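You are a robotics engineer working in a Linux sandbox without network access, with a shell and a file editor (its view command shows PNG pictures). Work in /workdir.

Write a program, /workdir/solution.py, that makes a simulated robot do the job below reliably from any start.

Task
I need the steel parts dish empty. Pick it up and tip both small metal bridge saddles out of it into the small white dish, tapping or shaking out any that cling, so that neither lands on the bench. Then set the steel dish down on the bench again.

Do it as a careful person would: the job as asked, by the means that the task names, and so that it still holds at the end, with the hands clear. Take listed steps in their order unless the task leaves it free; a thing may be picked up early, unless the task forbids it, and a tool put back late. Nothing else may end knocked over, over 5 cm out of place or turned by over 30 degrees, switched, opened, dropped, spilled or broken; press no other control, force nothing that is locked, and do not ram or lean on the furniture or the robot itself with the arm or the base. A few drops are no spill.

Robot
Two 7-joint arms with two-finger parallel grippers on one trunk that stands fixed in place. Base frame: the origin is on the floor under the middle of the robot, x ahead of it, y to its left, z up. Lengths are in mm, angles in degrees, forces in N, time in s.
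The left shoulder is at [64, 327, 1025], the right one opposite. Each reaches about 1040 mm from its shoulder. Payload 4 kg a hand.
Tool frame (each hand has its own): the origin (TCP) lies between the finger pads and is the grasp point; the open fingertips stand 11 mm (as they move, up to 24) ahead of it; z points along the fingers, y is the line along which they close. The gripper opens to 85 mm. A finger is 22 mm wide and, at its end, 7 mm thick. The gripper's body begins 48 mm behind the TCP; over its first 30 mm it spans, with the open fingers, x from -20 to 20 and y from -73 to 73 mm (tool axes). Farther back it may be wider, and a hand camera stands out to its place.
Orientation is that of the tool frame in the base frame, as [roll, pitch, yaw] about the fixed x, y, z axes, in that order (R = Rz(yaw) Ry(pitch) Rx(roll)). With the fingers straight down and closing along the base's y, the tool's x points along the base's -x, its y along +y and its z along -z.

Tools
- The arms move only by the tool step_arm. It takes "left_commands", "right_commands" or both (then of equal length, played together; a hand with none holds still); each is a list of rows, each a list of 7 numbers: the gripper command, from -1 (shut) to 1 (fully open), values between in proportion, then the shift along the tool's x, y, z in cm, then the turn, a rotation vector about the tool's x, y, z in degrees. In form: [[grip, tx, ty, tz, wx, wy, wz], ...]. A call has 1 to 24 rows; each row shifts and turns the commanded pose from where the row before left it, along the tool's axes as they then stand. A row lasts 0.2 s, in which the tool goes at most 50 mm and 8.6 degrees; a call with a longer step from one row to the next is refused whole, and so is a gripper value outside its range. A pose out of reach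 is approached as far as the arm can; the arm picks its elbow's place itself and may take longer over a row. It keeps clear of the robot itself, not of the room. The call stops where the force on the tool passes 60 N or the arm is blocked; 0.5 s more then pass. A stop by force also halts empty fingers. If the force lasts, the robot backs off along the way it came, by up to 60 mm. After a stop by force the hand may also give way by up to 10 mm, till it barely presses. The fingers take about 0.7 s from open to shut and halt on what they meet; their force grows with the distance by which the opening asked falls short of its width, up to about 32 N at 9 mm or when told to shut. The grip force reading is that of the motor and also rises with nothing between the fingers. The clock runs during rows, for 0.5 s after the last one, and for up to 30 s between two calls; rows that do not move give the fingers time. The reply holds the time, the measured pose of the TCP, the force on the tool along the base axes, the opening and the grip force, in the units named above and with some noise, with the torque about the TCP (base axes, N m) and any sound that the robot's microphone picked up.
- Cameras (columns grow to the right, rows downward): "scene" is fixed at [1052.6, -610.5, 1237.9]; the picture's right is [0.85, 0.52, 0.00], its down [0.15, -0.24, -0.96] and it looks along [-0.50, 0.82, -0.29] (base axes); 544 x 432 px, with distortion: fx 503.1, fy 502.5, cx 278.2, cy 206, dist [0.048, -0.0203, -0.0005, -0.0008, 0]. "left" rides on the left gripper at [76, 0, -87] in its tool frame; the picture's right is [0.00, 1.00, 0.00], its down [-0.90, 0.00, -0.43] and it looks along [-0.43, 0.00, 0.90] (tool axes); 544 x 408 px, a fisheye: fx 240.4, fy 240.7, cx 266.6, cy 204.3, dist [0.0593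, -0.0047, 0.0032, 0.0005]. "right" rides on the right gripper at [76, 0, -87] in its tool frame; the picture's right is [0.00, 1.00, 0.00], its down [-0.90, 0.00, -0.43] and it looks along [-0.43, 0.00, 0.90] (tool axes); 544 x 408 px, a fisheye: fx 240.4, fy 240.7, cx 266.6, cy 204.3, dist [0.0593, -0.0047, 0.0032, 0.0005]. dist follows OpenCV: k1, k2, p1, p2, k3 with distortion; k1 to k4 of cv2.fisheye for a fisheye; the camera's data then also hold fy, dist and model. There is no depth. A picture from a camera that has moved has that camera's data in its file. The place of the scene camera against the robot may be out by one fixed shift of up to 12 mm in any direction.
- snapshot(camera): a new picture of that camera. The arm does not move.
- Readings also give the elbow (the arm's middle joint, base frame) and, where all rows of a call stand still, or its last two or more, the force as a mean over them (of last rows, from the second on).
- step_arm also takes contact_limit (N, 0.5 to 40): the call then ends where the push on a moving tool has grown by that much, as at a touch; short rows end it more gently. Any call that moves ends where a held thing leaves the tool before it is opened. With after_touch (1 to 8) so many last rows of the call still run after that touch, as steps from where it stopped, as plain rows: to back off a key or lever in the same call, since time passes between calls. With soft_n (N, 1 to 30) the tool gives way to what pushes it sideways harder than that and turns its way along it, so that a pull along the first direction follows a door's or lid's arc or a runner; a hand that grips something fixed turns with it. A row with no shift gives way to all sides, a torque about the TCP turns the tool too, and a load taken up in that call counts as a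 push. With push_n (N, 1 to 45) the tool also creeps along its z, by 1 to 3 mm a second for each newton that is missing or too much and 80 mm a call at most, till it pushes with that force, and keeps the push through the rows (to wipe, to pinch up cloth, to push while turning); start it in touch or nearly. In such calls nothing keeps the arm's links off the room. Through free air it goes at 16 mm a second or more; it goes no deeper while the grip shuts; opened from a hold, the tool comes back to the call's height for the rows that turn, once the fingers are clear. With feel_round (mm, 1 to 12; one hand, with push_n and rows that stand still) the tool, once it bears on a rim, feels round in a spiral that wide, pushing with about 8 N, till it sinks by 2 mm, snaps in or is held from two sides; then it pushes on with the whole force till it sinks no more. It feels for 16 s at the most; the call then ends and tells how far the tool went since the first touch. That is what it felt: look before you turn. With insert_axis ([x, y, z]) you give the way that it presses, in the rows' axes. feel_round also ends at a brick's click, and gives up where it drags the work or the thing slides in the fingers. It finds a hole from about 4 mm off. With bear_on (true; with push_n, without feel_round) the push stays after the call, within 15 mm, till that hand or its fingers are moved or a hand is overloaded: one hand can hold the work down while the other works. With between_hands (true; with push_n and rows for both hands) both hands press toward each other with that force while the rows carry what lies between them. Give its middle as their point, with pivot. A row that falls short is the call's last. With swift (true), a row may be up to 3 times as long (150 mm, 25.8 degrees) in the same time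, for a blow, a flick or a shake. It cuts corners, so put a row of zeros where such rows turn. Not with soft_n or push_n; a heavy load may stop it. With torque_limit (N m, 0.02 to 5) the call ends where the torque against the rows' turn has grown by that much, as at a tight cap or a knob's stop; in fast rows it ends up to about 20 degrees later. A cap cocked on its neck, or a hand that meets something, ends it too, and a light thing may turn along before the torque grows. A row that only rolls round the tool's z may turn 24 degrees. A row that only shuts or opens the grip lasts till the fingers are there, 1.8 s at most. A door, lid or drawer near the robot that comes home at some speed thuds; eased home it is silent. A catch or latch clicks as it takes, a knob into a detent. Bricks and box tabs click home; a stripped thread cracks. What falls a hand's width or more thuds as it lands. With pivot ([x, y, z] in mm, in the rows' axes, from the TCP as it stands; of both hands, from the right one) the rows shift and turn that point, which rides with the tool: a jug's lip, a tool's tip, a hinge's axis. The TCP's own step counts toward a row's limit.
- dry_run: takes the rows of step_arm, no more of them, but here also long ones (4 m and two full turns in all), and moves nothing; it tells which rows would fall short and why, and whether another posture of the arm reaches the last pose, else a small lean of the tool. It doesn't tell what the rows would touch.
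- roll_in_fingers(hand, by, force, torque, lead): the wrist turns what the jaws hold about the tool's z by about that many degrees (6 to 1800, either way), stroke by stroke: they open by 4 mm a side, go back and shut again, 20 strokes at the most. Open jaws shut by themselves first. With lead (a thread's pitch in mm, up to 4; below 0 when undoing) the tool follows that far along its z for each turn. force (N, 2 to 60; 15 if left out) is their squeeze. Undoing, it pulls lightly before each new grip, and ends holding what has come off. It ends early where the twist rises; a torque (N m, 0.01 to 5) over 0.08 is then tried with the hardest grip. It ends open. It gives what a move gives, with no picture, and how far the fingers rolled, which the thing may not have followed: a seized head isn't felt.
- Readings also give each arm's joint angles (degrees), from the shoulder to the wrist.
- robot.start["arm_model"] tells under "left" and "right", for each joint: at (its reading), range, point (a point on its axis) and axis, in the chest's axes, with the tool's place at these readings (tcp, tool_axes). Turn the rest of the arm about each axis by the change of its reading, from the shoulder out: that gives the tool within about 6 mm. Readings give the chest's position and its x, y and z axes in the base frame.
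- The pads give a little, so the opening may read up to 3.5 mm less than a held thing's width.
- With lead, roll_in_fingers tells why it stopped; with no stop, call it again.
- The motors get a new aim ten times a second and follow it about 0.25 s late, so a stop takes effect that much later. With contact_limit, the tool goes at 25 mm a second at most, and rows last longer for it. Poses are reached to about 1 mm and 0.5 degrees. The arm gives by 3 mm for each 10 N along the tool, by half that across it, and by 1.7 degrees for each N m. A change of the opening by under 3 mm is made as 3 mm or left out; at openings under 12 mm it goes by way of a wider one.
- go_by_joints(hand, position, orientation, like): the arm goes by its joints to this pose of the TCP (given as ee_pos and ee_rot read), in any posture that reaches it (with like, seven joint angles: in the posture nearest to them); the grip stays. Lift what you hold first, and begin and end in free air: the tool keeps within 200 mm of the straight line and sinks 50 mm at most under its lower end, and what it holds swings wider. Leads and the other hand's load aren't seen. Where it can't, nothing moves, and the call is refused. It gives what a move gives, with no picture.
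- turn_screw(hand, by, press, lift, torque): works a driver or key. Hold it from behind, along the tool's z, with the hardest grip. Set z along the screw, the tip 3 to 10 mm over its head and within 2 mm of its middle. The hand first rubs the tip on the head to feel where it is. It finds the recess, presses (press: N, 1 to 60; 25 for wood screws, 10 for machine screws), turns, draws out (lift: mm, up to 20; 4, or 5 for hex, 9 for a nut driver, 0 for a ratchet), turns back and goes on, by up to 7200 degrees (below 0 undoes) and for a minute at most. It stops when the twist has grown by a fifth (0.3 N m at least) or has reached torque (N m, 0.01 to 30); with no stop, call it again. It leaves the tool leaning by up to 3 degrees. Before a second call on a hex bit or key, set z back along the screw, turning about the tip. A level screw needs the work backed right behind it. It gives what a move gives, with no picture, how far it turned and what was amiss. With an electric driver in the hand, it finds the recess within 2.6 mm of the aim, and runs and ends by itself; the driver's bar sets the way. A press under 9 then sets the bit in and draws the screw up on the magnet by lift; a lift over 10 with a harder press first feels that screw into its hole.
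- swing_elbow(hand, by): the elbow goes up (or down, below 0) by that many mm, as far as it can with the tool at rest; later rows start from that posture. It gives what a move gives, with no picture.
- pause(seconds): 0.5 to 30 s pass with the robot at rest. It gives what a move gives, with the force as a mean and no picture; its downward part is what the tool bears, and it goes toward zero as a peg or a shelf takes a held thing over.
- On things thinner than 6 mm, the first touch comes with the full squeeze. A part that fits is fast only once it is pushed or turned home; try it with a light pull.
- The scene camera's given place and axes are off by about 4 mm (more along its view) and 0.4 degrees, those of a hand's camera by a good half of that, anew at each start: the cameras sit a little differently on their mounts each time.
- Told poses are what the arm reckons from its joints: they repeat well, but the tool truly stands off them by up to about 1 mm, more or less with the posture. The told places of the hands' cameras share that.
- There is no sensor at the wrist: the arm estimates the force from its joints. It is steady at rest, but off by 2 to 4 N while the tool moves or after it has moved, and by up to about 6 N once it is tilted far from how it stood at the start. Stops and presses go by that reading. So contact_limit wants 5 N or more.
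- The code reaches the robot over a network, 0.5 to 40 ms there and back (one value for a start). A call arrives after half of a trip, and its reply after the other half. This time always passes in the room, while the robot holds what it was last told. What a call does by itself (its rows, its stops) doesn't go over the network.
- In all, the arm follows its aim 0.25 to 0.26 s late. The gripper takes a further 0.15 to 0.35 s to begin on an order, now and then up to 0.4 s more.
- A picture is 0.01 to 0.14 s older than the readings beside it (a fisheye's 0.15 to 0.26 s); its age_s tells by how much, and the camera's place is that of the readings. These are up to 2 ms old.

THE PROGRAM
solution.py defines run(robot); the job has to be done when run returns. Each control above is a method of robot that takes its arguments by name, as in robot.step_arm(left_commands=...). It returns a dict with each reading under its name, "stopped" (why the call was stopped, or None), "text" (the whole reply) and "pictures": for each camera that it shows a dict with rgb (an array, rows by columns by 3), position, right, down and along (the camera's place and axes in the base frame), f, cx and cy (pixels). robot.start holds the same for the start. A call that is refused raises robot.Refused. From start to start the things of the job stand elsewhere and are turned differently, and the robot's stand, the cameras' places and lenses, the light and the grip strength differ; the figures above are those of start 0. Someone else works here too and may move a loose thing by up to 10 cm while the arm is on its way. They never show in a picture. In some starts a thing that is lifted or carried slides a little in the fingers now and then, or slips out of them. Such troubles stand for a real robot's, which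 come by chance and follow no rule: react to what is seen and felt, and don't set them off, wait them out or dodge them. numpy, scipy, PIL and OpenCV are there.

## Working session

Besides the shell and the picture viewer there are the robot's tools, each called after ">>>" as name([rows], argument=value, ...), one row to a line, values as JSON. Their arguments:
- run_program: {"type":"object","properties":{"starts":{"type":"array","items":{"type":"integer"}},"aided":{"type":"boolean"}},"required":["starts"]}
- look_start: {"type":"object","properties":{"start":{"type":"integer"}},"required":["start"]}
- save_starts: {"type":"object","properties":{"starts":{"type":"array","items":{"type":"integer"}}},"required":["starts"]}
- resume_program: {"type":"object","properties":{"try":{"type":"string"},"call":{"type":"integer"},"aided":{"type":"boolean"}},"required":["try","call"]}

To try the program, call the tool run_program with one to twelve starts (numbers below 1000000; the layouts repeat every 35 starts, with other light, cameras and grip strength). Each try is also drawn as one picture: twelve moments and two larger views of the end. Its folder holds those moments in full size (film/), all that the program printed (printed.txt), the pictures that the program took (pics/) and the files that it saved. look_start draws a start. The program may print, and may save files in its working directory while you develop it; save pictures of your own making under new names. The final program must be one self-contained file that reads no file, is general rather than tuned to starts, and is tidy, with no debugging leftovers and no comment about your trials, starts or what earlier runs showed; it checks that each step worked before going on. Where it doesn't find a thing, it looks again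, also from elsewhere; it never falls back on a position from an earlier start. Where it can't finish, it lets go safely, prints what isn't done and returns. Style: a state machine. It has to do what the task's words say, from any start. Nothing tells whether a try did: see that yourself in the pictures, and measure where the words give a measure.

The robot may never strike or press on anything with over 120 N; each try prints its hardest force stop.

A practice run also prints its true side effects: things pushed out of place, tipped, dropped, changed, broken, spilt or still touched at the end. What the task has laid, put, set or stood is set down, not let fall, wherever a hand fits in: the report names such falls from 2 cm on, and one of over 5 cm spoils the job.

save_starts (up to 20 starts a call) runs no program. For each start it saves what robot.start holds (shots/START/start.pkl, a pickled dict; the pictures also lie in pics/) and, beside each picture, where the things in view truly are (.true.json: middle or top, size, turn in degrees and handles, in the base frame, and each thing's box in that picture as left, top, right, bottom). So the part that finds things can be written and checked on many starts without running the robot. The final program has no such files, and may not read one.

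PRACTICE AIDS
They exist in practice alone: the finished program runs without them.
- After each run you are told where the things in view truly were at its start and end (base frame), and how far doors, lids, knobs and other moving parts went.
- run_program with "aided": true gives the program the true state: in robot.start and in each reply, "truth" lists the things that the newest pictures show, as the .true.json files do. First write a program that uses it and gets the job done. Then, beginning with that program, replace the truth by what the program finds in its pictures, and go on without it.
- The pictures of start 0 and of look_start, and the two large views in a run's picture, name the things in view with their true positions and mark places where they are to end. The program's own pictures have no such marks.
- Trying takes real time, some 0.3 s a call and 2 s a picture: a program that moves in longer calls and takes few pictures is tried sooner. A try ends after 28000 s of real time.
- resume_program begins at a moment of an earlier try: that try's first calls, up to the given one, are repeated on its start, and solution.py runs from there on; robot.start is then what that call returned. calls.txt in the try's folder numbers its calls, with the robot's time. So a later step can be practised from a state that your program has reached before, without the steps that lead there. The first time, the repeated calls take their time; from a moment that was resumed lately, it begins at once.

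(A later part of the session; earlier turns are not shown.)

>>> run_program(starts=[4000,4001,4002,4003,4004,4005,4006,4007,4008,4009,4010,4011])

```text
start 4000: the program ran to its end; ended at 56 s after 42 calls; force stops 0; side effects: none; picture: runs/036_start4000/film.png
truly, at the start (base frame, mm): steel parts dish middle [850.0, -150.0, 865.0], turned -90.0 degrees; small oil dish middle [748.0, 66.0, 864.0], turned -57.0 degrees; bridge saddle middle [850.0, -165.0, 867.0], turned -90.0 degrees; bridge saddle middle [850.0, -135.0, 867.0], turned -90.0 degrees
truly, at the end (base frame, mm): steel parts dish middle [850.0, -152.0, 865.0], turned -92.0 degrees; small oil dish middle [748.0, 66.0, 864.0], turned -57.0 degrees; bridge saddle middle [754.0, 61.0, 857.0], turned 135.0 degrees; bridge saddle middle [734.0, 66.0, 857.0], turned -161.0 degrees; truss rod wrench middle [1086.0, 44.0, 858.0], turned -90.0 degrees; stained rag middle [1078.0, 196.0, 880.0], its own corners [[1061.0, 287.0, 854.0], [1027.0, 116.0, 855.0], [1100.0, 107.0, 857.0], [1128.0, 256.0, 853.0]], 71% lying open
truly, parts that move: felt polishing wheel turns from 0 (shut) to 360 (open) degrees: -0 at the start, -0 to -0 on the way, -0 at the end
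Done: the steel dish stands empty and both saddles are seen in the white dish.

start 4001: the program ran to its end; ended at 58 s after 42 calls; force stops 0; side effects: none; picture: runs/036_start4001/film.png
truly, at the start (base frame, mm): steel parts dish middle [900.0, -100.0, 865.0], turned -90.0 degrees; small oil dish middle [809.0, 122.0, 864.0], turned -43.0 degrees; bridge saddle middle [900.0, -115.0, 867.0], turned -90.0 degrees; bridge saddle middle [900.0, -85.0, 867.0], turned -90.0 degrees
truly, at the end (base frame, mm): steel parts dish middle [899.0, -100.0, 865.0], turned -90.0 degrees; small oil dish middle [809.0, 123.0, 864.0], turned -43.0 degrees; bridge saddle middle [804.0, 117.0, 857.0], turned 149.0 degrees; bridge saddle middle [798.0, 128.0, 857.0], turned 147.0 degrees; truss rod wrench middle [1136.0, 94.0, 858.0], turned -90.0 degrees; stained rag middle [1128.0, 246.0, 880.0], its own corners [[1111.0, 338.0, 854.0], [1077.0, 166.0, 855.0], [1150.0, 157.0, 857.0], [1178.0, 306.0, 853.0]], 71% lying open
truly, parts that move: felt polishing wheel turns from 0 (shut) to 360 (open) degrees: -0 at the start, -0 to -0 on the way, -0 at the end
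Done: the steel dish stands empty and both saddles are seen in the white dish.

start 4002: the program ran to its end; ended at 133 s after 99 calls; force stops 0; side effects: none; picture: runs/036_start4002/film.png
truly, at the start (base frame, mm): steel parts dish middle [900.0, -100.0, 865.0], turned -90.0 degrees; small oil dish middle [840.0, 180.0, 864.0], turned 82.0 degrees; bridge saddle middle [900.0, -115.0, 867.0], turned -90.0 degrees; bridge saddle middle [900.0, -85.0, 867.0], turned -90.0 degrees
truly, at the end (base frame, mm): steel parts dish middle [899.0, -92.0, 865.0], turned -16.0 degrees; small oil dish middle [840.0, 180.0, 864.0], turned 82.0 degrees; bridge saddle middle [851.0, 186.0, 859.0], turned 8.0 degrees; bridge saddle middle [827.0, 182.0, 857.0], turned -48.0 degrees; stained rag middle [1128.0, 246.0, 880.0], its own corners [[1111.0, 338.0, 854.0], [1077.0, 166.0, 855.0], [1150.0, 157.0, 857.0], [1178.0, 306.0, 853.0]], 71% lying open; maple offcut middle [1138.0, 254.0, 880.0], turned -100.0 degrees; truss rod wrench middle [1136.0, 94.0, 858.0], turned -90.0 degrees; yellow duster middle [892.0, 518.0, 851.0], its own corners [[758.0, 655.0, 851.0], [754.0, 395.0, 851.0], [1017.0, 388.0, 851.0], [1021.0, 648.0, 851.0]], 100% lying open; neck rest middle [1200.0, 202.0, 877.0], turned -90.0 degrees; low e tuning key middle [1142.0, 412.0, 884.0], turned to 0.0 degrees (shut 0.0, open 360.0)
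truly, parts that move: felt polishing wheel turns from 0 (shut) to 360 (open) degrees: -0 at the start, -0 to -0 on the way, -0 at the end; low e tuning key turns from 0 (shut) to 360 (open) degrees: 0 at the start, 0 to 0 on the way, 0 at the end; a string tuning key turns from 0 (shut) to 360 (open) degrees: 0 at the start, 0 to 0 on the way, 0 at the end; d string tuning key turns from 0 (shut) to 360 (open) degrees: 0 at the start, 0 to 0 on the way, 0 at the end
The steel dish has slid in the fingers; setting it down for a new grip.
Trouble in POUR: stopped in row 5 (left hand): the held thing left the tool; the commanded pose is now the measured one
The steel dish fell while tipped; a saddle may have been thrown out of sight.
Done: the steel dish stands empty and both saddles are seen in the white dish.

start 4003: the program ran to its end; ended at 60 s after 50 calls; force stops 0; side effects: none; picture: runs/036_start4003/film.png
truly, at the start (base frame, mm): steel parts dish middle [800.0, -100.0, 865.0], turned -90.0 degrees; small oil dish middle [880.0, 152.0, 864.0], turned 2.0 degrees; bridge saddle middle [800.0, -115.0, 867.0], turned -90.0 degrees; bridge saddle middle [800.0, -85.0, 867.0], turned -90.0 degrees
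truly, at the end (base frame, mm): steel parts dish middle [799.0, -100.0, 865.0], turned -90.0 degrees; small oil dish middle [826.0, 201.0, 864.0], turned 5.0 degrees; bridge saddle middle [830.0, 218.0, 864.0], turned 123.0 degrees; bridge saddle middle [816.0, 205.0, 864.0], turned 122.0 degrees; stained rag middle [1028.0, 246.0, 880.0], its own corners [[1011.0, 337.0, 854.0], [977.0, 166.0, 855.0], [1050.0, 157.0, 857.0], [1078.0, 306.0, 853.0]], 71% lying open; maple offcut middle [1038.0, 254.0, 880.0], turned -100.0 degrees; truss rod wrench middle [1036.0, 94.0, 858.0], turned -90.0 degrees; neck rest middle [1100.0, 202.0, 877.0], turned -90.0 degrees; yellow duster middle [792.0, 518.0, 851.0], its own corners [[658.0, 655.0, 851.0], [654.0, 395.0, 851.0], [917.0, 387.0, 851.0], [921.0, 648.0, 851.0]], 100% lying open; low e tuning key middle [1042.0, 412.0, 884.0], turned to 0.0 degrees (shut 0.0, open 360.0); felt polishing wheel middle [1117.0, 135.0, 867.0], turned to -0.0 degrees (shut 0.0, open 360.0); a string tuning key middle [1046.0, 448.0, 884.0], turned to 0.0 degrees (shut 0.0, open 360.0); black bench mat middle [1133.0, 284.0, 851.0], turned -90.0 degrees; d string tuning key middle [1049.0, 484.0, 884.0], turned to 0.0 degrees (shut 0.0, open 360.0); small oil bottle middle [1169.0, 192.0, 878.0], turned -90.0 degrees; white plug adapter middle [1191.0, 235.0, 907.0], turned 115.0 degrees
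truly, parts that move: low e tuning key turns from 0 (shut) to 360 (open) degrees: 0 at the start, 0 to 0 on the way, 0 at the end; a string tuning key turns from 0 (shut) to 360 (open) degrees: 0 at the start, 0 to 0 on the way, 0 at the end; d string tuning key turns from 0 (shut) to 360 (open) degrees: 0 at the start, 0 to 0 on the way, 0 at the end; fan rotor turns from 0 (shut) to 360 (open) degrees: -0 at the start, -0 to -0 on the way, -0 at the end; fan head turns from -20 (shut) to 20 (open) degrees: 0 at the start, 0 to 0 on the way, 0 at the end; felt polishing wheel turns from 0 (shut) to 360 (open) degrees: -0 at the start, -0 to -0 on the way, -0 at the end
Done: the steel dish stands empty and both saddles are seen in the white dish.

start 4004: the program ran to its end; ended at 98 s after 82 calls; force stops 0; side effects: none; picture: runs/036_start4004/film.png
truly, at the start (base frame, mm): steel parts dish middle [900.0, -150.0, 865.0], turned -90.0 degrees; small oil dish middle [907.0, 167.0, 864.0], turned -112.0 degrees; bridge saddle middle [900.0, -165.0, 867.0], turned -90.0 degrees; bridge saddle middle [900.0, -135.0, 867.0], turned -90.0 degrees
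truly, at the end (base frame, mm): steel parts dish middle [892.0, -148.0, 865.0], turned -33.0 degrees; small oil dish middle [908.0, 168.0, 864.0], turned -113.0 degrees; bridge saddle middle [920.0, 182.0, 864.0], turned -86.0 degrees; bridge saddle middle [903.0, 176.0, 857.0], turned 146.0 degrees; stained rag middle [1128.0, 196.0, 880.0], its own corners [[1111.0, 288.0, 854.0], [1077.0, 116.0, 855.0], [1150.0, 107.0, 857.0], [1178.0, 256.0, 853.0]], 71% lying open; maple offcut middle [1138.0, 204.0, 880.0], turned -100.0 degrees; truss rod wrench middle [1136.0, 44.0, 858.0], turned -90.0 degrees; yellow duster middle [892.0, 468.0, 851.0], its own corners [[758.0, 605.0, 851.0], [754.0, 345.0, 851.0], [1017.0, 338.0, 851.0], [1021.0, 598.0, 851.0]], 100% lying open; low e tuning key middle [1142.0, 362.0, 884.0], turned to 0.0 degrees (shut 0.0, open 360.0); neck rest middle [1200.0, 152.0, 877.0], turned -90.0 degrees; a string tuning key middle [1146.0, 398.0, 884.0], turned to 0.0 degrees (shut 0.0, open 360.0); felt polishing wheel middle [1217.0, 85.0, 867.0], turned to -0.0 degrees (shut 0.0, open 360.0); black bench mat middle [1233.0, 234.0, 851.0], turned -90.0 degrees; d string tuning key middle [1149.0, 434.0, 884.0], turned to 0.0 degrees (shut 0.0, open 360.0); small oil bottle middle [1269.0, 142.0, 878.0], turned -90.0 degrees; white plug adapter middle [1291.0, 186.0, 907.0], turned 115.0 degrees
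truly, parts that move: low e tuning key turns from 0 (shut) to 360 (open) degrees: 0 at the start, 0 to 0 on the way, 0 at the end; a string tuning key turns from 0 (shut) to 360 (open) degrees: 0 at the start, 0 to 0 on the way, 0 at the end; felt polishing wheel turns from 0 (shut) to 360 (open) degrees: -0 at the start, -0 to -0 on the way, -0 at the end; d string tuning key turns from 0 (shut) to 360 (open) degrees: 0 at the start, 0 to 0 on the way, 0 at the end
Trouble in LEVEL: stopped in row 11 (left hand): the held thing left the tool; the commanded pose is now the measured one
Trouble in CARRY: stopped in row 5 (left hand): the held thing left the tool; the commanded pose is now the measured one
Done: the steel dish stands empty and both saddles are seen in the white dish.

start 4005: the program ran to its end; ended at 56 s after 44 calls; force stops 0; side effects: none; picture: runs/036_start4005/film.png
truly, at the start (base frame, mm): steel parts dish middle [900.0, -150.0, 865.0], turned -90.0 degrees; small oil dish middle [903.0, 110.0, 864.0], turned 36.0 degrees; bridge saddle middle [900.0, -165.0, 867.0], turned -90.0 degrees; bridge saddle middle [900.0, -135.0, 867.0], turned -90.0 degrees
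truly, at the end (base frame, mm): steel parts dish middle [895.0, -150.0, 865.0], turned -81.0 degrees; small oil dish middle [903.0, 110.0, 864.0], turned 36.0 degrees; bridge saddle middle [916.0, 115.0, 859.0], turned -72.0 degrees; bridge saddle middle [890.0, 115.0, 857.0], turned 137.0 degrees; stained rag middle [1128.0, 196.0, 880.0], its own corners [[1111.0, 287.0, 854.0], [1077.0, 116.0, 855.0], [1150.0, 107.0, 857.0], [1178.0, 256.0, 853.0]], 71% lying open; maple offcut middle [1138.0, 204.0, 880.0], turned -100.0 degrees; truss rod wrench middle [1136.0, 44.0, 858.0], turned -90.0 degrees; neck rest middle [1200.0, 152.0, 877.0], turned -90.0 degrees; yellow duster middle [892.0, 468.0, 851.0], its own corners [[758.0, 605.0, 851.0], [754.0, 345.0, 851.0], [1017.0, 337.0, 851.0], [1021.0, 598.0, 851.0]], 100% lying open; felt polishing wheel middle [1217.0, 85.0, 867.0], turned to -0.0 degrees (shut 0.0, open 360.0); low e tuning key middle [1142.0, 362.0, 884.0], turned to 0.0 degrees (shut 0.0, open 360.0); a string tuning key middle [1146.0, 398.0, 884.0], turned to 0.0 degrees (shut 0.0, open 360.0); grey ruled work mat middle [1185.0, -100.0, 854.0], turned -90.0 degrees; black bench mat middle [1233.0, 234.0, 851.0], turned -90.0 degrees; small oil bottle middle [1269.0, 142.0, 878.0], turned -90.0 degrees
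truly, parts that move: felt polishing wheel turns from 0 (shut) to 360 (open) degrees: -0 at the start, -0 to -0 on the way, -0 at the end; low e tuning key turns from 0 (shut) to 360 (open) degrees: 0 at the start, 0 to 0 on the way, 0 at the end; a string tuning key turns from 0 (shut) to 360 (open) degrees: 0 at the start, 0 to 0 on the way, 0 at the end; d string tuning key turns from 0 (shut) to 360 (open) degrees: 0 at the start, 0 to 0 on the way, 0 at the end
Done: the steel dish stands empty and both saddles are seen in the white dish.

start 4006: the program ran to its end; ended at 64 s after 49 calls; force stops 0; side effects: none; picture: runs/036_start4006/film.png
truly, at the start (base frame, mm): steel parts dish middle [850.0, -50.0, 865.0], turned -90.0 degrees; small oil dish middle [818.0, 297.0, 864.0], turned -155.0 degrees; bridge saddle middle [850.0, -65.0, 867.0], turned -90.0 degrees; bridge saddle middle [850.0, -35.0, 867.0], turned -90.0 degrees
truly, at the end (base frame, mm): steel parts dish middle [851.0, -49.0, 865.0], turned -99.0 degrees; small oil dish middle [818.0, 297.0, 864.0], turned -154.0 degrees; bridge saddle middle [829.0, 294.0, 857.0], turned 67.0 degrees; bridge saddle middle [810.0, 303.0, 857.0], turned -11.0 degrees; yellow duster middle [842.0, 568.0, 851.0], its own corners [[708.0, 705.0, 851.0], [704.0, 445.0, 851.0], [967.0, 437.0, 851.0], [971.0, 698.0, 851.0]], 100% lying open; stained rag middle [1078.0, 296.0, 880.0], its own corners [[1061.0, 387.0, 854.0], [1027.0, 216.0, 855.0], [1100.0, 207.0, 857.0], [1128.0, 356.0, 853.0]], 71% lying open; maple offcut middle [1088.0, 304.0, 880.0], turned -100.0 degrees; truss rod wrench middle [1086.0, 144.0, 858.0], turned -90.0 degrees; low e tuning key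 middle [1092.0, 462.0, 884.0], turned to 0.0 degrees (shut 0.0, open 360.0); a string tuning key middle [1096.0, 498.0, 884.0], turned to 0.0 degrees (shut 0.0, open 360.0); neck rest middle [1150.0, 252.0, 877.0], turned -90.0 degrees; d string tuning key middle [1099.0, 534.0, 884.0], turned to 0.0 degrees (shut 0.0, open 360.0); felt polishing wheel middle [1167.0, 185.0, 867.0], turned to -0.0 degrees (shut 0.0, open 360.0)
truly, parts that move: low e tuning key turns from 0 (shut) to 360 (open) degrees: 0 at the start, 0 to 0 on the way, 0 at the end; a string tuning key turns from 0 (shut) to 360 (open) degrees: 0 at the start, 0 to 0 on the way, 0 at the end; d string tuning key turns from 0 (shut) to 360 (open) degrees: 0 at the start, 0 to 0 on the way, 0 at the end; felt polishing wheel turns from 0 (shut) to 360 (open) degrees: -0 at the start, -0 to -0 on the way, -0 at the end
Done: the steel dish stands empty and both saddles are seen in the white dish.

start 4007: the program ran to its end; ended at 56 s after 43 calls; force stops 0; side effects: none; picture: runs/036_start4007/film.png
truly, at the start (base frame, mm): steel parts dish middle [850.0, -50.0, 865.0], turned -90.0 degrees; small oil dish middle [868.0, 197.0, 864.0], turned 168.0 degrees; bridge saddle middle [850.0, -65.0, 867.0], turned -90.0 degrees; bridge saddle middle [850.0, -35.0, 867.0], turned -90.0 degrees
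truly, at the end (base frame, mm): steel parts dish middle [847.0, -51.0, 865.0], turned -94.0 degrees; small oil dish middle [868.0, 197.0, 864.0], turned 168.0 degrees; bridge saddle middle [857.0, 202.0, 857.0], turned 96.0 degrees; bridge saddle middle [854.0, 205.0, 863.0], turned 139.0 degrees; stained rag middle [1078.0, 296.0, 880.0], its own corners [[1061.0, 387.0, 854.0], [1027.0, 216.0, 855.0], [1100.0, 207.0, 857.0], [1128.0, 356.0, 853.0]], 71% lying open; truss rod wrench middle [1086.0, 144.0, 858.0], turned -90.0 degrees; maple offcut middle [1088.0, 304.0, 880.0], turned -100.0 degrees; neck rest middle [1150.0, 252.0, 877.0], turned -90.0 degrees; felt polishing wheel middle [1167.0, 185.0, 867.0], turned to -0.0 degrees (shut 0.0, open 360.0); low e tuning key middle [1092.0, 462.0, 884.0], turned to 0.0 degrees (shut 0.0, open 360.0); grey ruled work mat middle [1135.0, 0.0, 854.0], turned -90.0 degrees; yellow duster middle [842.0, 568.0, 851.0], its own corners [[708.0, 705.0, 851.0], [704.0, 445.0, 851.0], [967.0, 437.0, 851.0], [971.0, 698.0, 851.0]], 100% lying open; black bench mat middle [1183.0, 334.0, 851.0], turned -90.0 degrees; small oil bottle middle [1219.0, 242.0, 878.0], turned -90.0 degrees; a string tuning key middle [1096.0, 498.0, 884.0], turned to 0.0 degrees (shut 0.0, open 360.0); shim packet middle [1195.0, 34.0, 858.0], turned -70.0 degrees
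truly, parts that move: felt polishing wheel turns from 0 (shut) to 360 (open) degrees: -0 at the start, -0 to -0 on the way, -0 at the end; low e tuning key turns from 0 (shut) to 360 (open) degrees: 0 at the start, 0 to 0 on the way, 0 at the end; a string tuning key turns from 0 (shut) to 360 (open) degrees: 0 at the start, 0 to 0 on the way, 0 at the end
Done: the steel dish stands empty and both saddles are seen in the white dish.

start 4008: the program ran to its end; ended at 77 s after 60 calls; force stops 0; side effects: none; picture: runs/036_start4008/film.png
truly, at the start (base frame, mm): steel parts dish middle [800.0, -100.0, 865.0], turned -90.0 degrees; small oil dish middle [798.0, 129.0, 864.0], turned 156.0 degrees; bridge saddle middle [800.0, -115.0, 867.0], turned -90.0 degrees; bridge saddle middle [800.0, -85.0, 867.0], turned -90.0 degrees
truly, at the end (base frame, mm): steel parts dish middle [801.0, -101.0, 865.0], turned -83.0 degrees; small oil dish middle [798.0, 129.0, 864.0], turned 157.0 degrees; bridge saddle middle [810.0, 124.0, 857.0], turned -176.0 degrees; bridge saddle middle [786.0, 131.0, 864.0], turned -125.0 degrees; truss rod wrench middle [1036.0, 94.0, 858.0], turned -90.0 degrees; stained rag middle [1028.0, 246.0, 880.0], its own corners [[1011.0, 338.0, 854.0], [977.0, 166.0, 855.0], [1050.0, 157.0, 857.0], [1078.0, 306.0, 853.0]], 71% lying open; neck rest middle [1100.0, 202.0, 877.0], turned -90.0 degrees; felt polishing wheel middle [1117.0, 135.0, 867.0], turned to -0.0 degrees (shut 0.0, open 360.0); grey ruled work mat middle [1085.0, -50.0, 854.0], turned -90.0 degrees; low e tuning key middle [1042.0, 412.0, 884.0], turned to 0.0 degrees (shut 0.0, open 360.0); small oil bottle middle [1169.0, 192.0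, 878.0], turned -90.0 degrees
truly, parts that move: felt polishing wheel turns from 0 (shut) to 360 (open) degrees: -0 at the start, -0 to -0 on the way, -0 at the end; low e tuning key turns from 0 (shut) to 360 (open) degrees: 0 at the start, 0 to 0 on the way, 0 at the end; a string tuning key turns from 0 (shut) to 360 (open) degrees: 0 at the start, 0 to 0 on the way, 0 at the end
The steel dish has slid in the fingers; setting it down for a new grip.
Done: the steel dish stands empty and both saddles are seen in the white dish.

start 4009: the program ran to its end; ended at 67 s after 53 calls; force stops 0; side effects: none; picture: runs/036_start4009/film.png
truly, at the start (base frame, mm): steel parts dish middle [850.0, -100.0, 865.0], turned -90.0 degrees; small oil dish middle [730.0, 262.0, 864.0], turned -90.0 degrees; bridge saddle middle [850.0, -115.0, 867.0], turned -90.0 degrees; bridge saddle middle [850.0, -85.0, 867.0], turned -90.0 degrees
truly, at the end (base frame, mm): steel parts dish middle [849.0, -98.0, 865.0], turned -79.0 degrees; small oil dish middle [730.0, 262.0, 864.0], turned -90.0 degrees; bridge saddle middle [733.0, 273.0, 857.0], turned 128.0 degrees; bridge saddle middle [719.0, 257.0, 857.0], turned 127.0 degrees; yellow duster middle [842.0, 518.0, 851.0], its own corners [[708.0, 655.0, 851.0], [704.0, 395.0, 851.0], [967.0, 387.0, 851.0], [971.0, 648.0, 851.0]], 100% lying open; stained rag middle [1078.0, 246.0, 880.0], its own corners [[1061.0, 337.0, 854.0], [1027.0, 166.0, 855.0], [1100.0, 157.0, 857.0], [1128.0, 306.0, 853.0]], 71% lying open; maple offcut middle [1088.0, 254.0, 880.0], turned -100.0 degrees
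truly, parts that move: low e tuning key turns from 0 (shut) to 360 (open) degrees: 0 at the start, 0 to 0 on the way, 0 at the end; felt polishing wheel turns from 0 (shut) to 360 (open) degrees: -0 at the start, -0 to -0 on the way, -0 at the end; a string tuning key turns from 0 (shut) to 360 (open) degrees: 0 at the start, 0 to 0 on the way, 0 at the end
Done: the steel dish stands empty and both saddles are seen in the white dish.

start 4010: the program ran to its end; ended at 57 s after 42 calls; force stops 0; side effects: none; picture: runs/036_start4010/film.png
truly, at the start (base frame, mm): steel parts dish middle [850.0, -50.0, 865.0], turned -90.0 degrees; small oil dish middle [822.0, 106.0, 864.0], turned -106.0 degrees; bridge saddle middle [850.0, -65.0, 867.0], turned -90.0 degrees; bridge saddle middle [850.0, -35.0, 867.0], turned -90.0 degrees
truly, at the end (base frame, mm): steel parts dish middle [850.0, -51.0, 865.0], turned -82.0 degrees; small oil dish middle [821.0, 106.0, 864.0], turned -106.0 degrees; bridge saddle middle [826.0, 108.0, 857.0], turned 11.0 degrees; bridge saddle middle [818.0, 97.0, 859.0], turned 167.0 degrees; truss rod wrench middle [1086.0, 144.0, 858.0], turned -90.0 degrees; stained rag middle [1078.0, 296.0, 880.0], its own corners [[1061.0, 387.0, 854.0], [1027.0, 216.0, 855.0], [1100.0, 207.0, 857.0], [1128.0, 356.0, 853.0]], 71% lying open; grey ruled work mat middle [1135.0, 0.0, 854.0], turned -90.0 degrees; felt polishing wheel middle [1167.0, 185.0, 867.0], turned to -0.0 degrees (shut 0.0, open 360.0); neck rest middle [1150.0, 252.0, 877.0], turned -90.0 degrees
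truly, parts that move: felt polishing wheel turns from 0 (shut) to 360 (open) degrees: -0 at the start, -0 to -0 on the way, -0 at the end
Done: the steel dish stands empty and both saddles are seen in the white dish.

start 4011: the program ran to its end; ended at 77 s after 60 calls; force stops 0; side effects: none; picture: runs/036_start4011/film.png
truly, at the start (base frame, mm): steel parts dish middle [800.0, -50.0, 865.0], turned -90.0 degrees; small oil dish middle [691.0, 167.0, 864.0], turned 128.0 degrees; bridge saddle middle [800.0, -65.0, 867.0], turned -90.0 degrees; bridge saddle middle [800.0, -35.0, 867.0], turned -90.0 degrees
truly, at the end (base frame, mm): steel parts dish middle [799.0, -52.0, 865.0], turned -78.0 degrees; small oil dish middle [691.0, 168.0, 864.0], turned 128.0 degrees; bridge saddle middle [685.0, 168.0, 857.0], turned 176.0 degrees; bridge saddle middle [682.0, 161.0, 865.0], turned 43.0 degrees; truss rod wrench middle [1036.0, 144.0, 858.0], turned -90.0 degrees; stained rag middle [1028.0, 296.0, 880.0], its own corners [[1011.0, 387.0, 854.0], [977.0, 216.0, 855.0], [1050.0, 207.0, 857.0], [1078.0, 356.0, 853.0]], 71% lying open
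truly, parts that move: felt polishing wheel turns from 0 (shut) to 360 (open) degrees: -0 at the start, -0 to -0 on the way, -0 at the end
The steel dish has slid in the fingers; setting it down for a new grip.
Done: the steel dish stands empty and both saddles are seen in the white dish.
```

```bash
cd /workdir; md5sum solution.py dev/solution_036.py; wc -l solution.py; ls runs | tail -20
```

```text
db38e127cab7189ecd138205d984a417  solution.py
db38e127cab7189ecd138205d984a417  dev/solution_036.py
1035 solution.py
034_start64
034_start65
034_start66
034_start67
034_start69
035_start103
035_start96
035_start99
036_start4000
036_start4001
036_start4002
036_start4003
036_start4004
036_start4005
036_start4006
036_start4007
036_start4008
036_start4009
036_start4010
036_start4011
```

```bash
cd /workdir; sed -n 1,420p solution.py
```

```text
"""Empty the steel parts dish into the small white dish and set it down again.

The steel dish is wider than the jaws, so one hand pinches its wall, carries and
tilts it low over the bench, lifts the lip opposite the pinch over the white dish
and tips it about that lip. Both dishes are found by their round rims. Lengths are
in mm, angles in degrees, places in the base frame unless stated otherwise.
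"""
import math
from collections import Counter
from dataclasses import dataclass
from enum import Enum, auto

import cv2
import numpy as np
from scipy.spatial.transform import Rotation

UP = np.array([0.0, 0.0, 1.0])
FLAT = np.array([1.0, 1.0, 0.0])


@dataclass(frozen=True)
class Shape:
    """A round dish. Its frame lies in the middle of the rim, z up."""
    name: str
    height: float
    rings: tuple            # (radius, z, weight) of the edges seen from above, the rim first
    bright: bool            # always lighter than the bench

    @property
    def radius(self):
        return self.rings[0][0]


STEEL = Shape("steel dish", 29.5, ((50.5, 0, 1.0), (46, -3, 0.4), (41.5, -16, 0.8)), False)
WHITE = Shape("white dish", 28.0, ((34.3, 0, 1.0),), True)

# The steel dish in its own frame, with x toward the pinch.
LIP = np.array([-49.0, 0.0, 0.0])
UNDERSIDE = np.array([(-42.0, 0.0, -20.5), (-30.0, 0.0, -29.5)])
DOWN_THE_WALL = np.array([-0.259, 0.0, -0.966])

# Where searching begins. The bench's height is measured at the first pinch.
BENCH_GUESS = np.array([840.0, 25.0, 850.0])
SEARCH_REACH = (240, 475)

CARRY_HEIGHT = 15.0         # of the foot over the bench
TILT_HEIGHT = 8.0           # of its lowest edge while tilting: a fall from higher throws the saddles out
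BESIDE = 120.0              # between the dishes' middles where tilting begins
TOUCHING = 83.0             # and where they stand against each other
READY_TILT = 60.0           # the saddles still rest in the corner
POUR_TILT = 110.0
EASY_SPAN = 690.0           # shoulder to wrist; beyond it the elbow gets unsteady
FULL_SPAN = 712.0

OPEN, AJAR, NARROW, SHUT = 1.0, -0.55, -0.7, -1.0


class Trouble(Exception):
    """A step did not work as planned."""


# ---------------------------------------------------------------- geometry

def unit(v):
    v = np.asarray(v, float)
    return v / np.linalg.norm(v)


def turn(axis, degrees):
    return Rotation.from_rotvec(unit(axis) * math.radians(degrees)).as_matrix()


def bearing(v):
    return math.degrees(math.atan2(v[1], v[0]))


def level(degrees):
    """The level unit vector with that bearing."""
    return turn(UP, degrees)[:, 0]


def gap(a, b):
    """Level distance between two points."""
    return float(np.linalg.norm((a - b) * FLAT))


def circle(radius, z, count):
    a = np.linspace(0, 2 * np.pi, count, endpoint=False)
    return np.stack([radius * np.cos(a), radius * np.sin(a), np.full(count, z)], -1)


class Pose:
    """A place p and axes R (columns)."""

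    def __init__(self, p, R=None):
        self.p = np.array(p, float)
        self.R = np.eye(3) if R is None else np.array(R, float)

    def __mul__(self, other):
        return Pose(self.p + self.R @ other.p, self.R @ other.R)

    def inverse(self):
        return Pose(-self.R.T @ self.p, self.R.T)

    def place(self, points):
        return np.asarray(points, float) @ self.R.T + self.p

    def shifted(self, by):
        return Pose(self.p + by, self.R)

    def offset(self, other):
        """Distance and angle to another pose."""
        angle = Rotation.from_matrix(self.R.T @ other.R).magnitude()
        return float(np.linalg.norm(other.p - self.p)), math.degrees(angle)

    def tilt(self):
        return math.degrees(math.acos(np.clip(self.R[2, 2], -1, 1)))


# ---------------------------------------------------------------- pictures

class Picture:
    """A camera picture with its lens model and a mask of what may be used."""

    def __init__(self, data, shift=0.0):
        self.axes = np.array([data["right"], data["down"], data["along"]], float)
        self.origin = np.array(data["position"], float) + shift * self.axes[2]
        self.focal = np.array([data["f"], data.get("fy", data["f"])], float)
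        self.middle = np.array([data["cx"], data["cy"]], float)
        self.dist = np.append(np.array(data.get("dist", []), float), np.zeros(5))
        self.fisheye = data.get("model") == "fisheye"
        # Brightness on a log scale, so that contrasts do not depend on the light.
        rgb = np.asarray(data["rgb"], np.float32)
        self.tone = cv2.GaussianBlur(np.log(rgb.mean(-1) + 12), (0, 0), 0.8)
        self.grey = rgb.min(-1) > 0.78 * rgb.max(-1)
        self.slope = np.dstack([cv2.Sobel(self.tone, cv2.CV_32F, a, 1 - a, scale=1 / 8) for a in (1, 0)])
        self.clear = np.ones(self.tone.shape, np.uint8)

    def project(self, points):
        q = (np.asarray(points, float) - self.origin) @ self.axes.T
        x, y, z, k = q[..., 0], q[..., 1], q[..., 2], self.dist
        if self.fisheye:
            r = np.hypot(x, y) + 1e-9
            t = np.arctan2(r, z)
            scale = t * (1 + k[0] * t**2 + k[1] * t**4 + k[2] * t**6 + k[3] * t**8) / r
            return np.stack([x * scale, y * scale], -1) * self.focal + self.middle
        x, y = (np.clip(v / np.maximum(z, 1e-6), -1.2, 1.2) for v in (x, y))
        r2 = x * x + y * y
        scale = 1 + k[0] * r2 + k[1] * r2**2 + k[4] * r2**3
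        u = x * scale + 2 * k[2] * x * y + k[3] * (r2 + 2 * x * x)
        v = y * scale + 2 * k[3] * x * y + k[2] * (r2 + 2 * y * y)
        return np.stack([u, v], -1) * self.focal + self.middle

    def sample(self, image, pixels):
        pixels = pixels.astype(np.float32)
        return cv2.remap(image, pixels[..., 0], pixels[..., 1], cv2.INTER_LINEAR,
                         borderMode=cv2.BORDER_REPLICATE)

    def usable(self, pixels):
        pixels = pixels.astype(np.float32)
        return cv2.remap(self.clear, pixels[..., 0], pixels[..., 1], cv2.INTER_NEAREST) > 0

    def outline(self, points, margin=0):
        """Mask of the picture area covered by the convex hull of some points."""
        mask = np.zeros_like(self.clear)
        hull = cv2.convexHull(np.round(self.project(points)).astype(np.int32))
        cv2.fillConvexPoly(mask, hull, 1)
        return cv2.dilate(mask, np.ones((2 * margin + 1, 2 * margin + 1), np.uint8))

    def hide(self, points, margin=3):
        self.clear[self.outline(points, margin) > 0] = 0

    def hide_gripper(self, tool, opening):
        """Masks the hand that carries this camera."""
        half = opening / 2
        tip = 11 + 13 * math.sqrt(max(0.0, 1 - (opening / 85) ** 2))
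        pad = [(11, half, tip), (11, half + 11, tip), (11, half, tip - 42), (11, half + 16, tip - 42)]
        link = [(16, half + 1, tip - 44), (11, half + 33, tip - 42), (12, 66, -70), (19, 2, -62)]
        body = [(20, 0, -48), (20, 45, -48), (38, 0, -85), (30, 45, -85)]
        for part in (pad, link, body):
            for side in (1, -1):
                corners = np.array([(front * x, side * y, z) for x, y, z in part for front in (1, -1)])
                self.hide(tool.place(corners))


def find_rim(picture, shape, plane, reach, avoid=None):
    """Searches a plane for a rim, as far as reach (along x, along y) from its origin.

    Returns its middle and a score that nears 1 where a clean edge runs all round.
    """
    cell = 1.5
    border = shape.radius + 25
    edging = int(border / cell)
    xs, ys = (cell * np.arange(-count, count + 1) for count in edging + np.int32(np.divide(reach, cell)))
    grid = plane.place(np.stack(np.meshgrid(xs, ys, [0], indexing="ij"), -1)[:, :, 0])
    pixels = picture.project(grid)
    seen = picture.usable(pixels).astype(np.float32)
    du, dv = np.moveaxis(picture.sample(picture.slope, pixels), -1, 0)
    strength = du**2 + dv**2
    strength = seen * strength / (strength + 0.035**2)
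    gx, gy = (du * d[..., 0] + dv * d[..., 1] for d in np.gradient(pixels, axis=(0, 1)))
    edge = strength * np.exp(2j * np.arctan2(gy, gx))

    kx, ky = np.mgrid[-edging:edging + 1, -edging:edging + 1] * cell
    r, across = np.hypot(kx, ky), 2 * np.arctan2(ky, kx)
    ring = np.exp(-0.5 * ((r - shape.radius) / 1.2) ** 2)
    around = 1.0 * ((r > shape.radius + 10) & (r < border))

    def mean(image, weights, total):
        return cv2.filter2D(image.astype(np.float32), -1, (weights / total.sum()).astype(np.float32))

    score = mean(edge.real, ring * np.cos(across), ring) + mean(edge.imag, ring * np.sin(across), ring)
    score = score / np.maximum(mean(seen, ring, ring), 0.6) - 0.5 * mean(strength, around, around)
    if shape.bright:
        tone = seen * picture.sample(picture.tone, pixels)
        inside, outside = (mean(tone, k, k) / (mean(seen, k, k) + 1e-3)
                           for k in (1.0 * (r < shape.radius), around))
        score *= np.clip((inside - outside) / 0.3, 0, 1)
    if avoid is not None:
        score[np.linalg.norm((grid - avoid) * FLAT, axis=-1) < 60] = -1
    score, grid = (a[edging:-edging, edging:-edging] for a in (score, grid))
    best = np.unravel_index(np.argmax(score), score.shape)
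    return grid[best], float(score[best])


def fit_dish(picture, shape, guess, spread):
    """Refines a dish's pose until its rings lie on the picture's edges.

    spread is the doubt about guess: shifts along its x, y and z, then tilts about
    its x and y. Returns the pose and the share of the visible rim that has an edge.
    """
    rings = np.array([circle(radius, z, 72) for radius, z, _ in shape.rings])
    weights = np.array([weight for _, _, weight in shape.rings])[:, None]

    def poses(trials):
        changes = trials * spread
        tilts = np.pad(np.radians(changes[:, 3:]), ((0, 0), (0, 1)))
        return guess.place(changes[:, :3]), guess.R @ Rotation.from_rotvec(tilts).as_matrix()

    def edges(trials):
        """Steepness across every ring point of every trial, and what the first one has in view."""
        middles, axes = poses(trials)
        pixels = picture.project(rings @ axes.transpose(0, 2, 1)[:, None] + middles[:, None, None])
        along = np.roll(pixels, -1, 2) - np.roll(pixels, 1, 2)
        along /= np.linalg.norm(along, axis=-1, keepdims=True) + 1e-9
        slope = picture.sample(picture.slope, pixels.reshape(len(trials), -1, 2)).reshape(pixels.shape)
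        steep = np.abs(slope[..., 0] * along[..., 1] - slope[..., 1] * along[..., 0])
        return steep, picture.usable(pixels[0])

    draw = np.random.default_rng(0)
    best, scatter = np.zeros(5), np.eye(5)
    for count in [1500] * 3 + [300] * 8:
        trials = np.vstack([best, draw.multivariate_normal(best, scatter, count)])
        steep, seen = edges(trials)
        share = weights * seen / max((weights * seen).sum(), 20)
        score = (share * steep / (steep + 0.1)).sum((1, 2)) - 0.002 * (trials**2).sum(1)
        elite = trials[np.argsort(score)[-25:]]
        best, scatter = elite[-1], 1.5 * np.cov(elite.T) + 1e-5 * np.eye(5)

    steep, seen = edges(best[None])
    middles, axes = poses(best[None])
    return Pose(middles[0], axes[0]), (seen[0] & (steep[0, 0] > 0.03)).sum() / max(seen[0].sum(), 28)


def sight(picture, shape, near, avoid, doubt=4.0):
    """The rim's middle of a dish that stands within a good 10 cm of near, or None."""
    middle, score = find_rim(picture, shape, Pose(near), (130, 130), avoid)
    if score < 0.25:
        return None
    pose, support = fit_dish(picture, shape, Pose(middle), (2.5, 2.5, doubt, 0, 0))
    return pose.p if support > 0.75 else None


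def sight_fallen(picture, white):
    """The pose of the steel dish where it leans or lies on the white dish, or None."""
    leanings = [(0, 25, 8), (30, 20, 15)] + [(away, 5 + tilt / 5, tilt) for away in (45, 65, 85)
                                             for tilt in (12, 22, 32, 42)]
    rims = []
    for side in range(0, 360, 20):
        for away, rise, tilt in leanings:
            plane = Pose(white + away * level(side) + rise * UP, turn(level(side + 90), tilt))
            middle, score = find_rim(picture, STEEL, plane, (25, 25))
            rims.append((score, Pose(middle, plane.R)))
    rims.sort(key=lambda rim: -rim[0])
    fits = [fit_dish(picture, STEEL, guess, (3, 3, 5, 5, 5)) for _, guess in rims[:8]]
    rims = [(find_rim(picture, STEEL, pose, (0, 0))[1], pose) for pose, support in fits
            if support > 0.75 and gap(pose.p, white) < 95]
    return max([(0.3, None), *rims], key=lambda rim: rim[0])[1]


def shows_saddle(picture, steel):
    """Whether fine detail, such as a saddle's edges and slot, lies on the steel dish's smooth floor."""
    floor = picture.outline(steel.place(circle(38, -16, 36)))
    floor &= picture.outline(steel.place(circle(0.87 * STEEL.radius, -3, 36))) & picture.clear
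    floor = cv2.erode(floor, np.ones((5, 5), np.uint8))
    # Turned steel glints in a star around its middle.
    floor &= 1 - picture.outline(steel.place(circle(4, -16, 12)))
    disc = cv2.getStructuringElement(cv2.MORPH_ELLIPSE, (7, 7))
    closed, opened = (cv2.morphologyEx(picture.tone, how, disc) for how in (cv2.MORPH_CLOSE, cv2.MORPH_OPEN))
    return int(floor[closed - opened > 0.12].sum()) > 20


def count_saddles(picture, white):
    """How many saddles show in the white dish: two if its floor has more edges than one saddle can cover."""
    x, y = np.mgrid[-40:41, -40:41]
    tone = picture.sample(picture.tone, picture.project(white + np.dstack([x, y, np.full_like(x, -21)])))
    gx, gy = np.gradient(tone - cv2.GaussianBlur(tone, (0, 0), 2))
    r = np.hypot(x, y) + 1e-6
    # Near the wall only edges across it count, as its own crease runs along it.
    steep = np.where(r < 19, np.hypot(gx, gy), np.abs(gy * x - gx * y) / r)
    edges = np.float32((steep > 0.027) & (r < 25))
    saddles = [(abs(x * c + y * s) < 13) & (abs(y * c - x * s) < 8) for c, s, _ in circle(1, 0, 24)[:12]]
    covered = max(cv2.filter2D(np.pad(edges, 20), -1, np.float32(saddle)).max() for saddle in saddles)
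    return 0 if covered < 50 else 1 if edges.sum() - covered < 30 else 2


def shows_strays(picture, dishes):
    """Whether a small, light grey thing lies round the first of dishes, given as (shape, middle) pairs."""
    bare = picture.clear.copy()
    for shape, middle in dishes:
        body = np.vstack([circle(shape.radius, 0, 36), circle(0.8 * shape.radius, -shape.height, 36)])
        bare &= 1 - picture.outline(middle + body, margin=5)
    shape, middle = dishes[0]
    near = picture.outline(middle + circle(80, -shape.height, 36))
    lighter = cv2.morphologyEx(picture.tone, cv2.MORPH_TOPHAT, np.ones((21, 21), np.uint8)) > 0.3
    stats = cv2.connectedComponentsWithStats((lighter & picture.grey).astype(np.uint8) & bare)[2][1:]
    return any(area > 50 and max(width, height) < 36 and near[top:top + height, left:left + width].all()
               for left, top, width, height, area in stats)


# ---------------------------------------------------------------- the arms

class Arm:
    """One arm with its gripper and camera."""

    WRIST = 309.5           # behind the TCP
    # Elbow up and wrist unflipped: the joints then have room for the whole pour.
    POSTURE = [15, 55, 0, 60, -15, 15, -10]

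    def __init__(self, robot, name):
        self.robot, self.name, self.reply = robot, name, robot.start
        self.shoulder = np.add(robot.start["chest position"], robot.start["arm_model"][name]["point"][1])
        self.rest, self.rest_joints = self.pose(), list(self.read("joint angles"))
        self.aim = self.rest        # the commanded pose, on which rows build
        self.grip = OPEN
        self.resting = True
        self.camera_shift = 0.0     # how far the camera sits ahead of its told place

    def read(self, what):
        return self.reply[f"{self.name}_{what}"]

    def pose(self):
        axes = Rotation.from_euler("xyz", self.read("ee_rot"), degrees=True).as_matrix()
        return Pose(self.read("ee_pos"), axes)

    def is_at(self, goal):
        distance, angle = self.pose().offset(goal)
        return distance < 7 and angle < 3

    def span(self, tool):
        return float(np.linalg.norm(tool.place([0, 0, -self.WRIST]) - self.shoulder))

    def within(self, tool, span):
        """The tool pose, drawn toward the shoulder until the arm spans no more than that."""
        inward = unit((self.shoulder - tool.p) * FLAT)
        for _ in range(100):
            if self.span(tool) <= span:
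                break
            tool = tool.shifted(3 * inward)
        return tool

    def viewpoint(self, target, height=70.0, aside=0.0):
        """A tool pose from which the camera looks down on target."""
        ahead = level(bearing(target - self.shoulder) + aside)
        z, x = unit(ahead - UP), unit(ahead + UP)
        tool = Pose(target - 0.7 * height * ahead + height * UP, np.column_stack([x, np.cross(z, x), z]))
        return self.within(tool, EASY_SPAN)

    def follow(self, poses, mm=40.0, degrees=7.0, **options):
        """Moves through the poses in rows of limited length. Returns whether it got there."""
        at, rows = self.aim, []
        for goal in poses:
            distance, angle = at.offset(goal)
            count = max(1, math.ceil(distance / mm - 1e-6), math.ceil(angle / degrees - 1e-6))
            shift = (goal.p - at.p) / count
            spin = Rotation.from_matrix(at.R.T @ goal.R).as_rotvec() / count
            for _ in range(count):
                rows.append([self.grip, *(at.R.T @ shift / 10).tolist(), *np.degrees(spin).tolist()])
                at = Pose(at.p + shift, at.R @ Rotation.from_rotvec(spin).as_matrix())
        for first in range(0, len(rows), 24):
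            self.reply = self.robot.step_arm(**{f"{self.name}_commands": rows[first:first + 24]}, **options)
            if self.reply["stopped"]:
                break
        arrived = not self.reply["stopped"] and self.is_at(at)
        self.aim = at if arrived else self.pose()
        return arrived

    def move(self, *poses, **options):
        """Like follow, but comes to rest for a sharp picture and insists on arriving."""
        if not self.follow([*poses, poses[-1]], **options):
            raise Trouble(self.reply["stopped"] or f"the {self.name} arm fell short")

    def touch(self, goal, mm, force):
        """Moves slowly toward goal. Returns whether something stopped it on the way."""
        self.follow([goal], mm=mm, contact_limit=force)
        return bool(self.reply["stopped"])

    def set_grip(self, grip):
        """Sets the fingers and lets them come to rest."""
        self.grip = grip
        self.follow([self.aim] * 3)

    def swing(self, goal, like):
        """Goes by the joints, into the posture nearest to like."""
        angles = Rotation.from_matrix(goal.R).as_euler("xyz", degrees=True)
        self.reply = self.robot.go_by_joints(hand=self.name, position=goal.p.tolist(),
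                                             orientation=angles.tolist(), like=like)
        self.aim = self.pose()

    def visit(self, goal):
```

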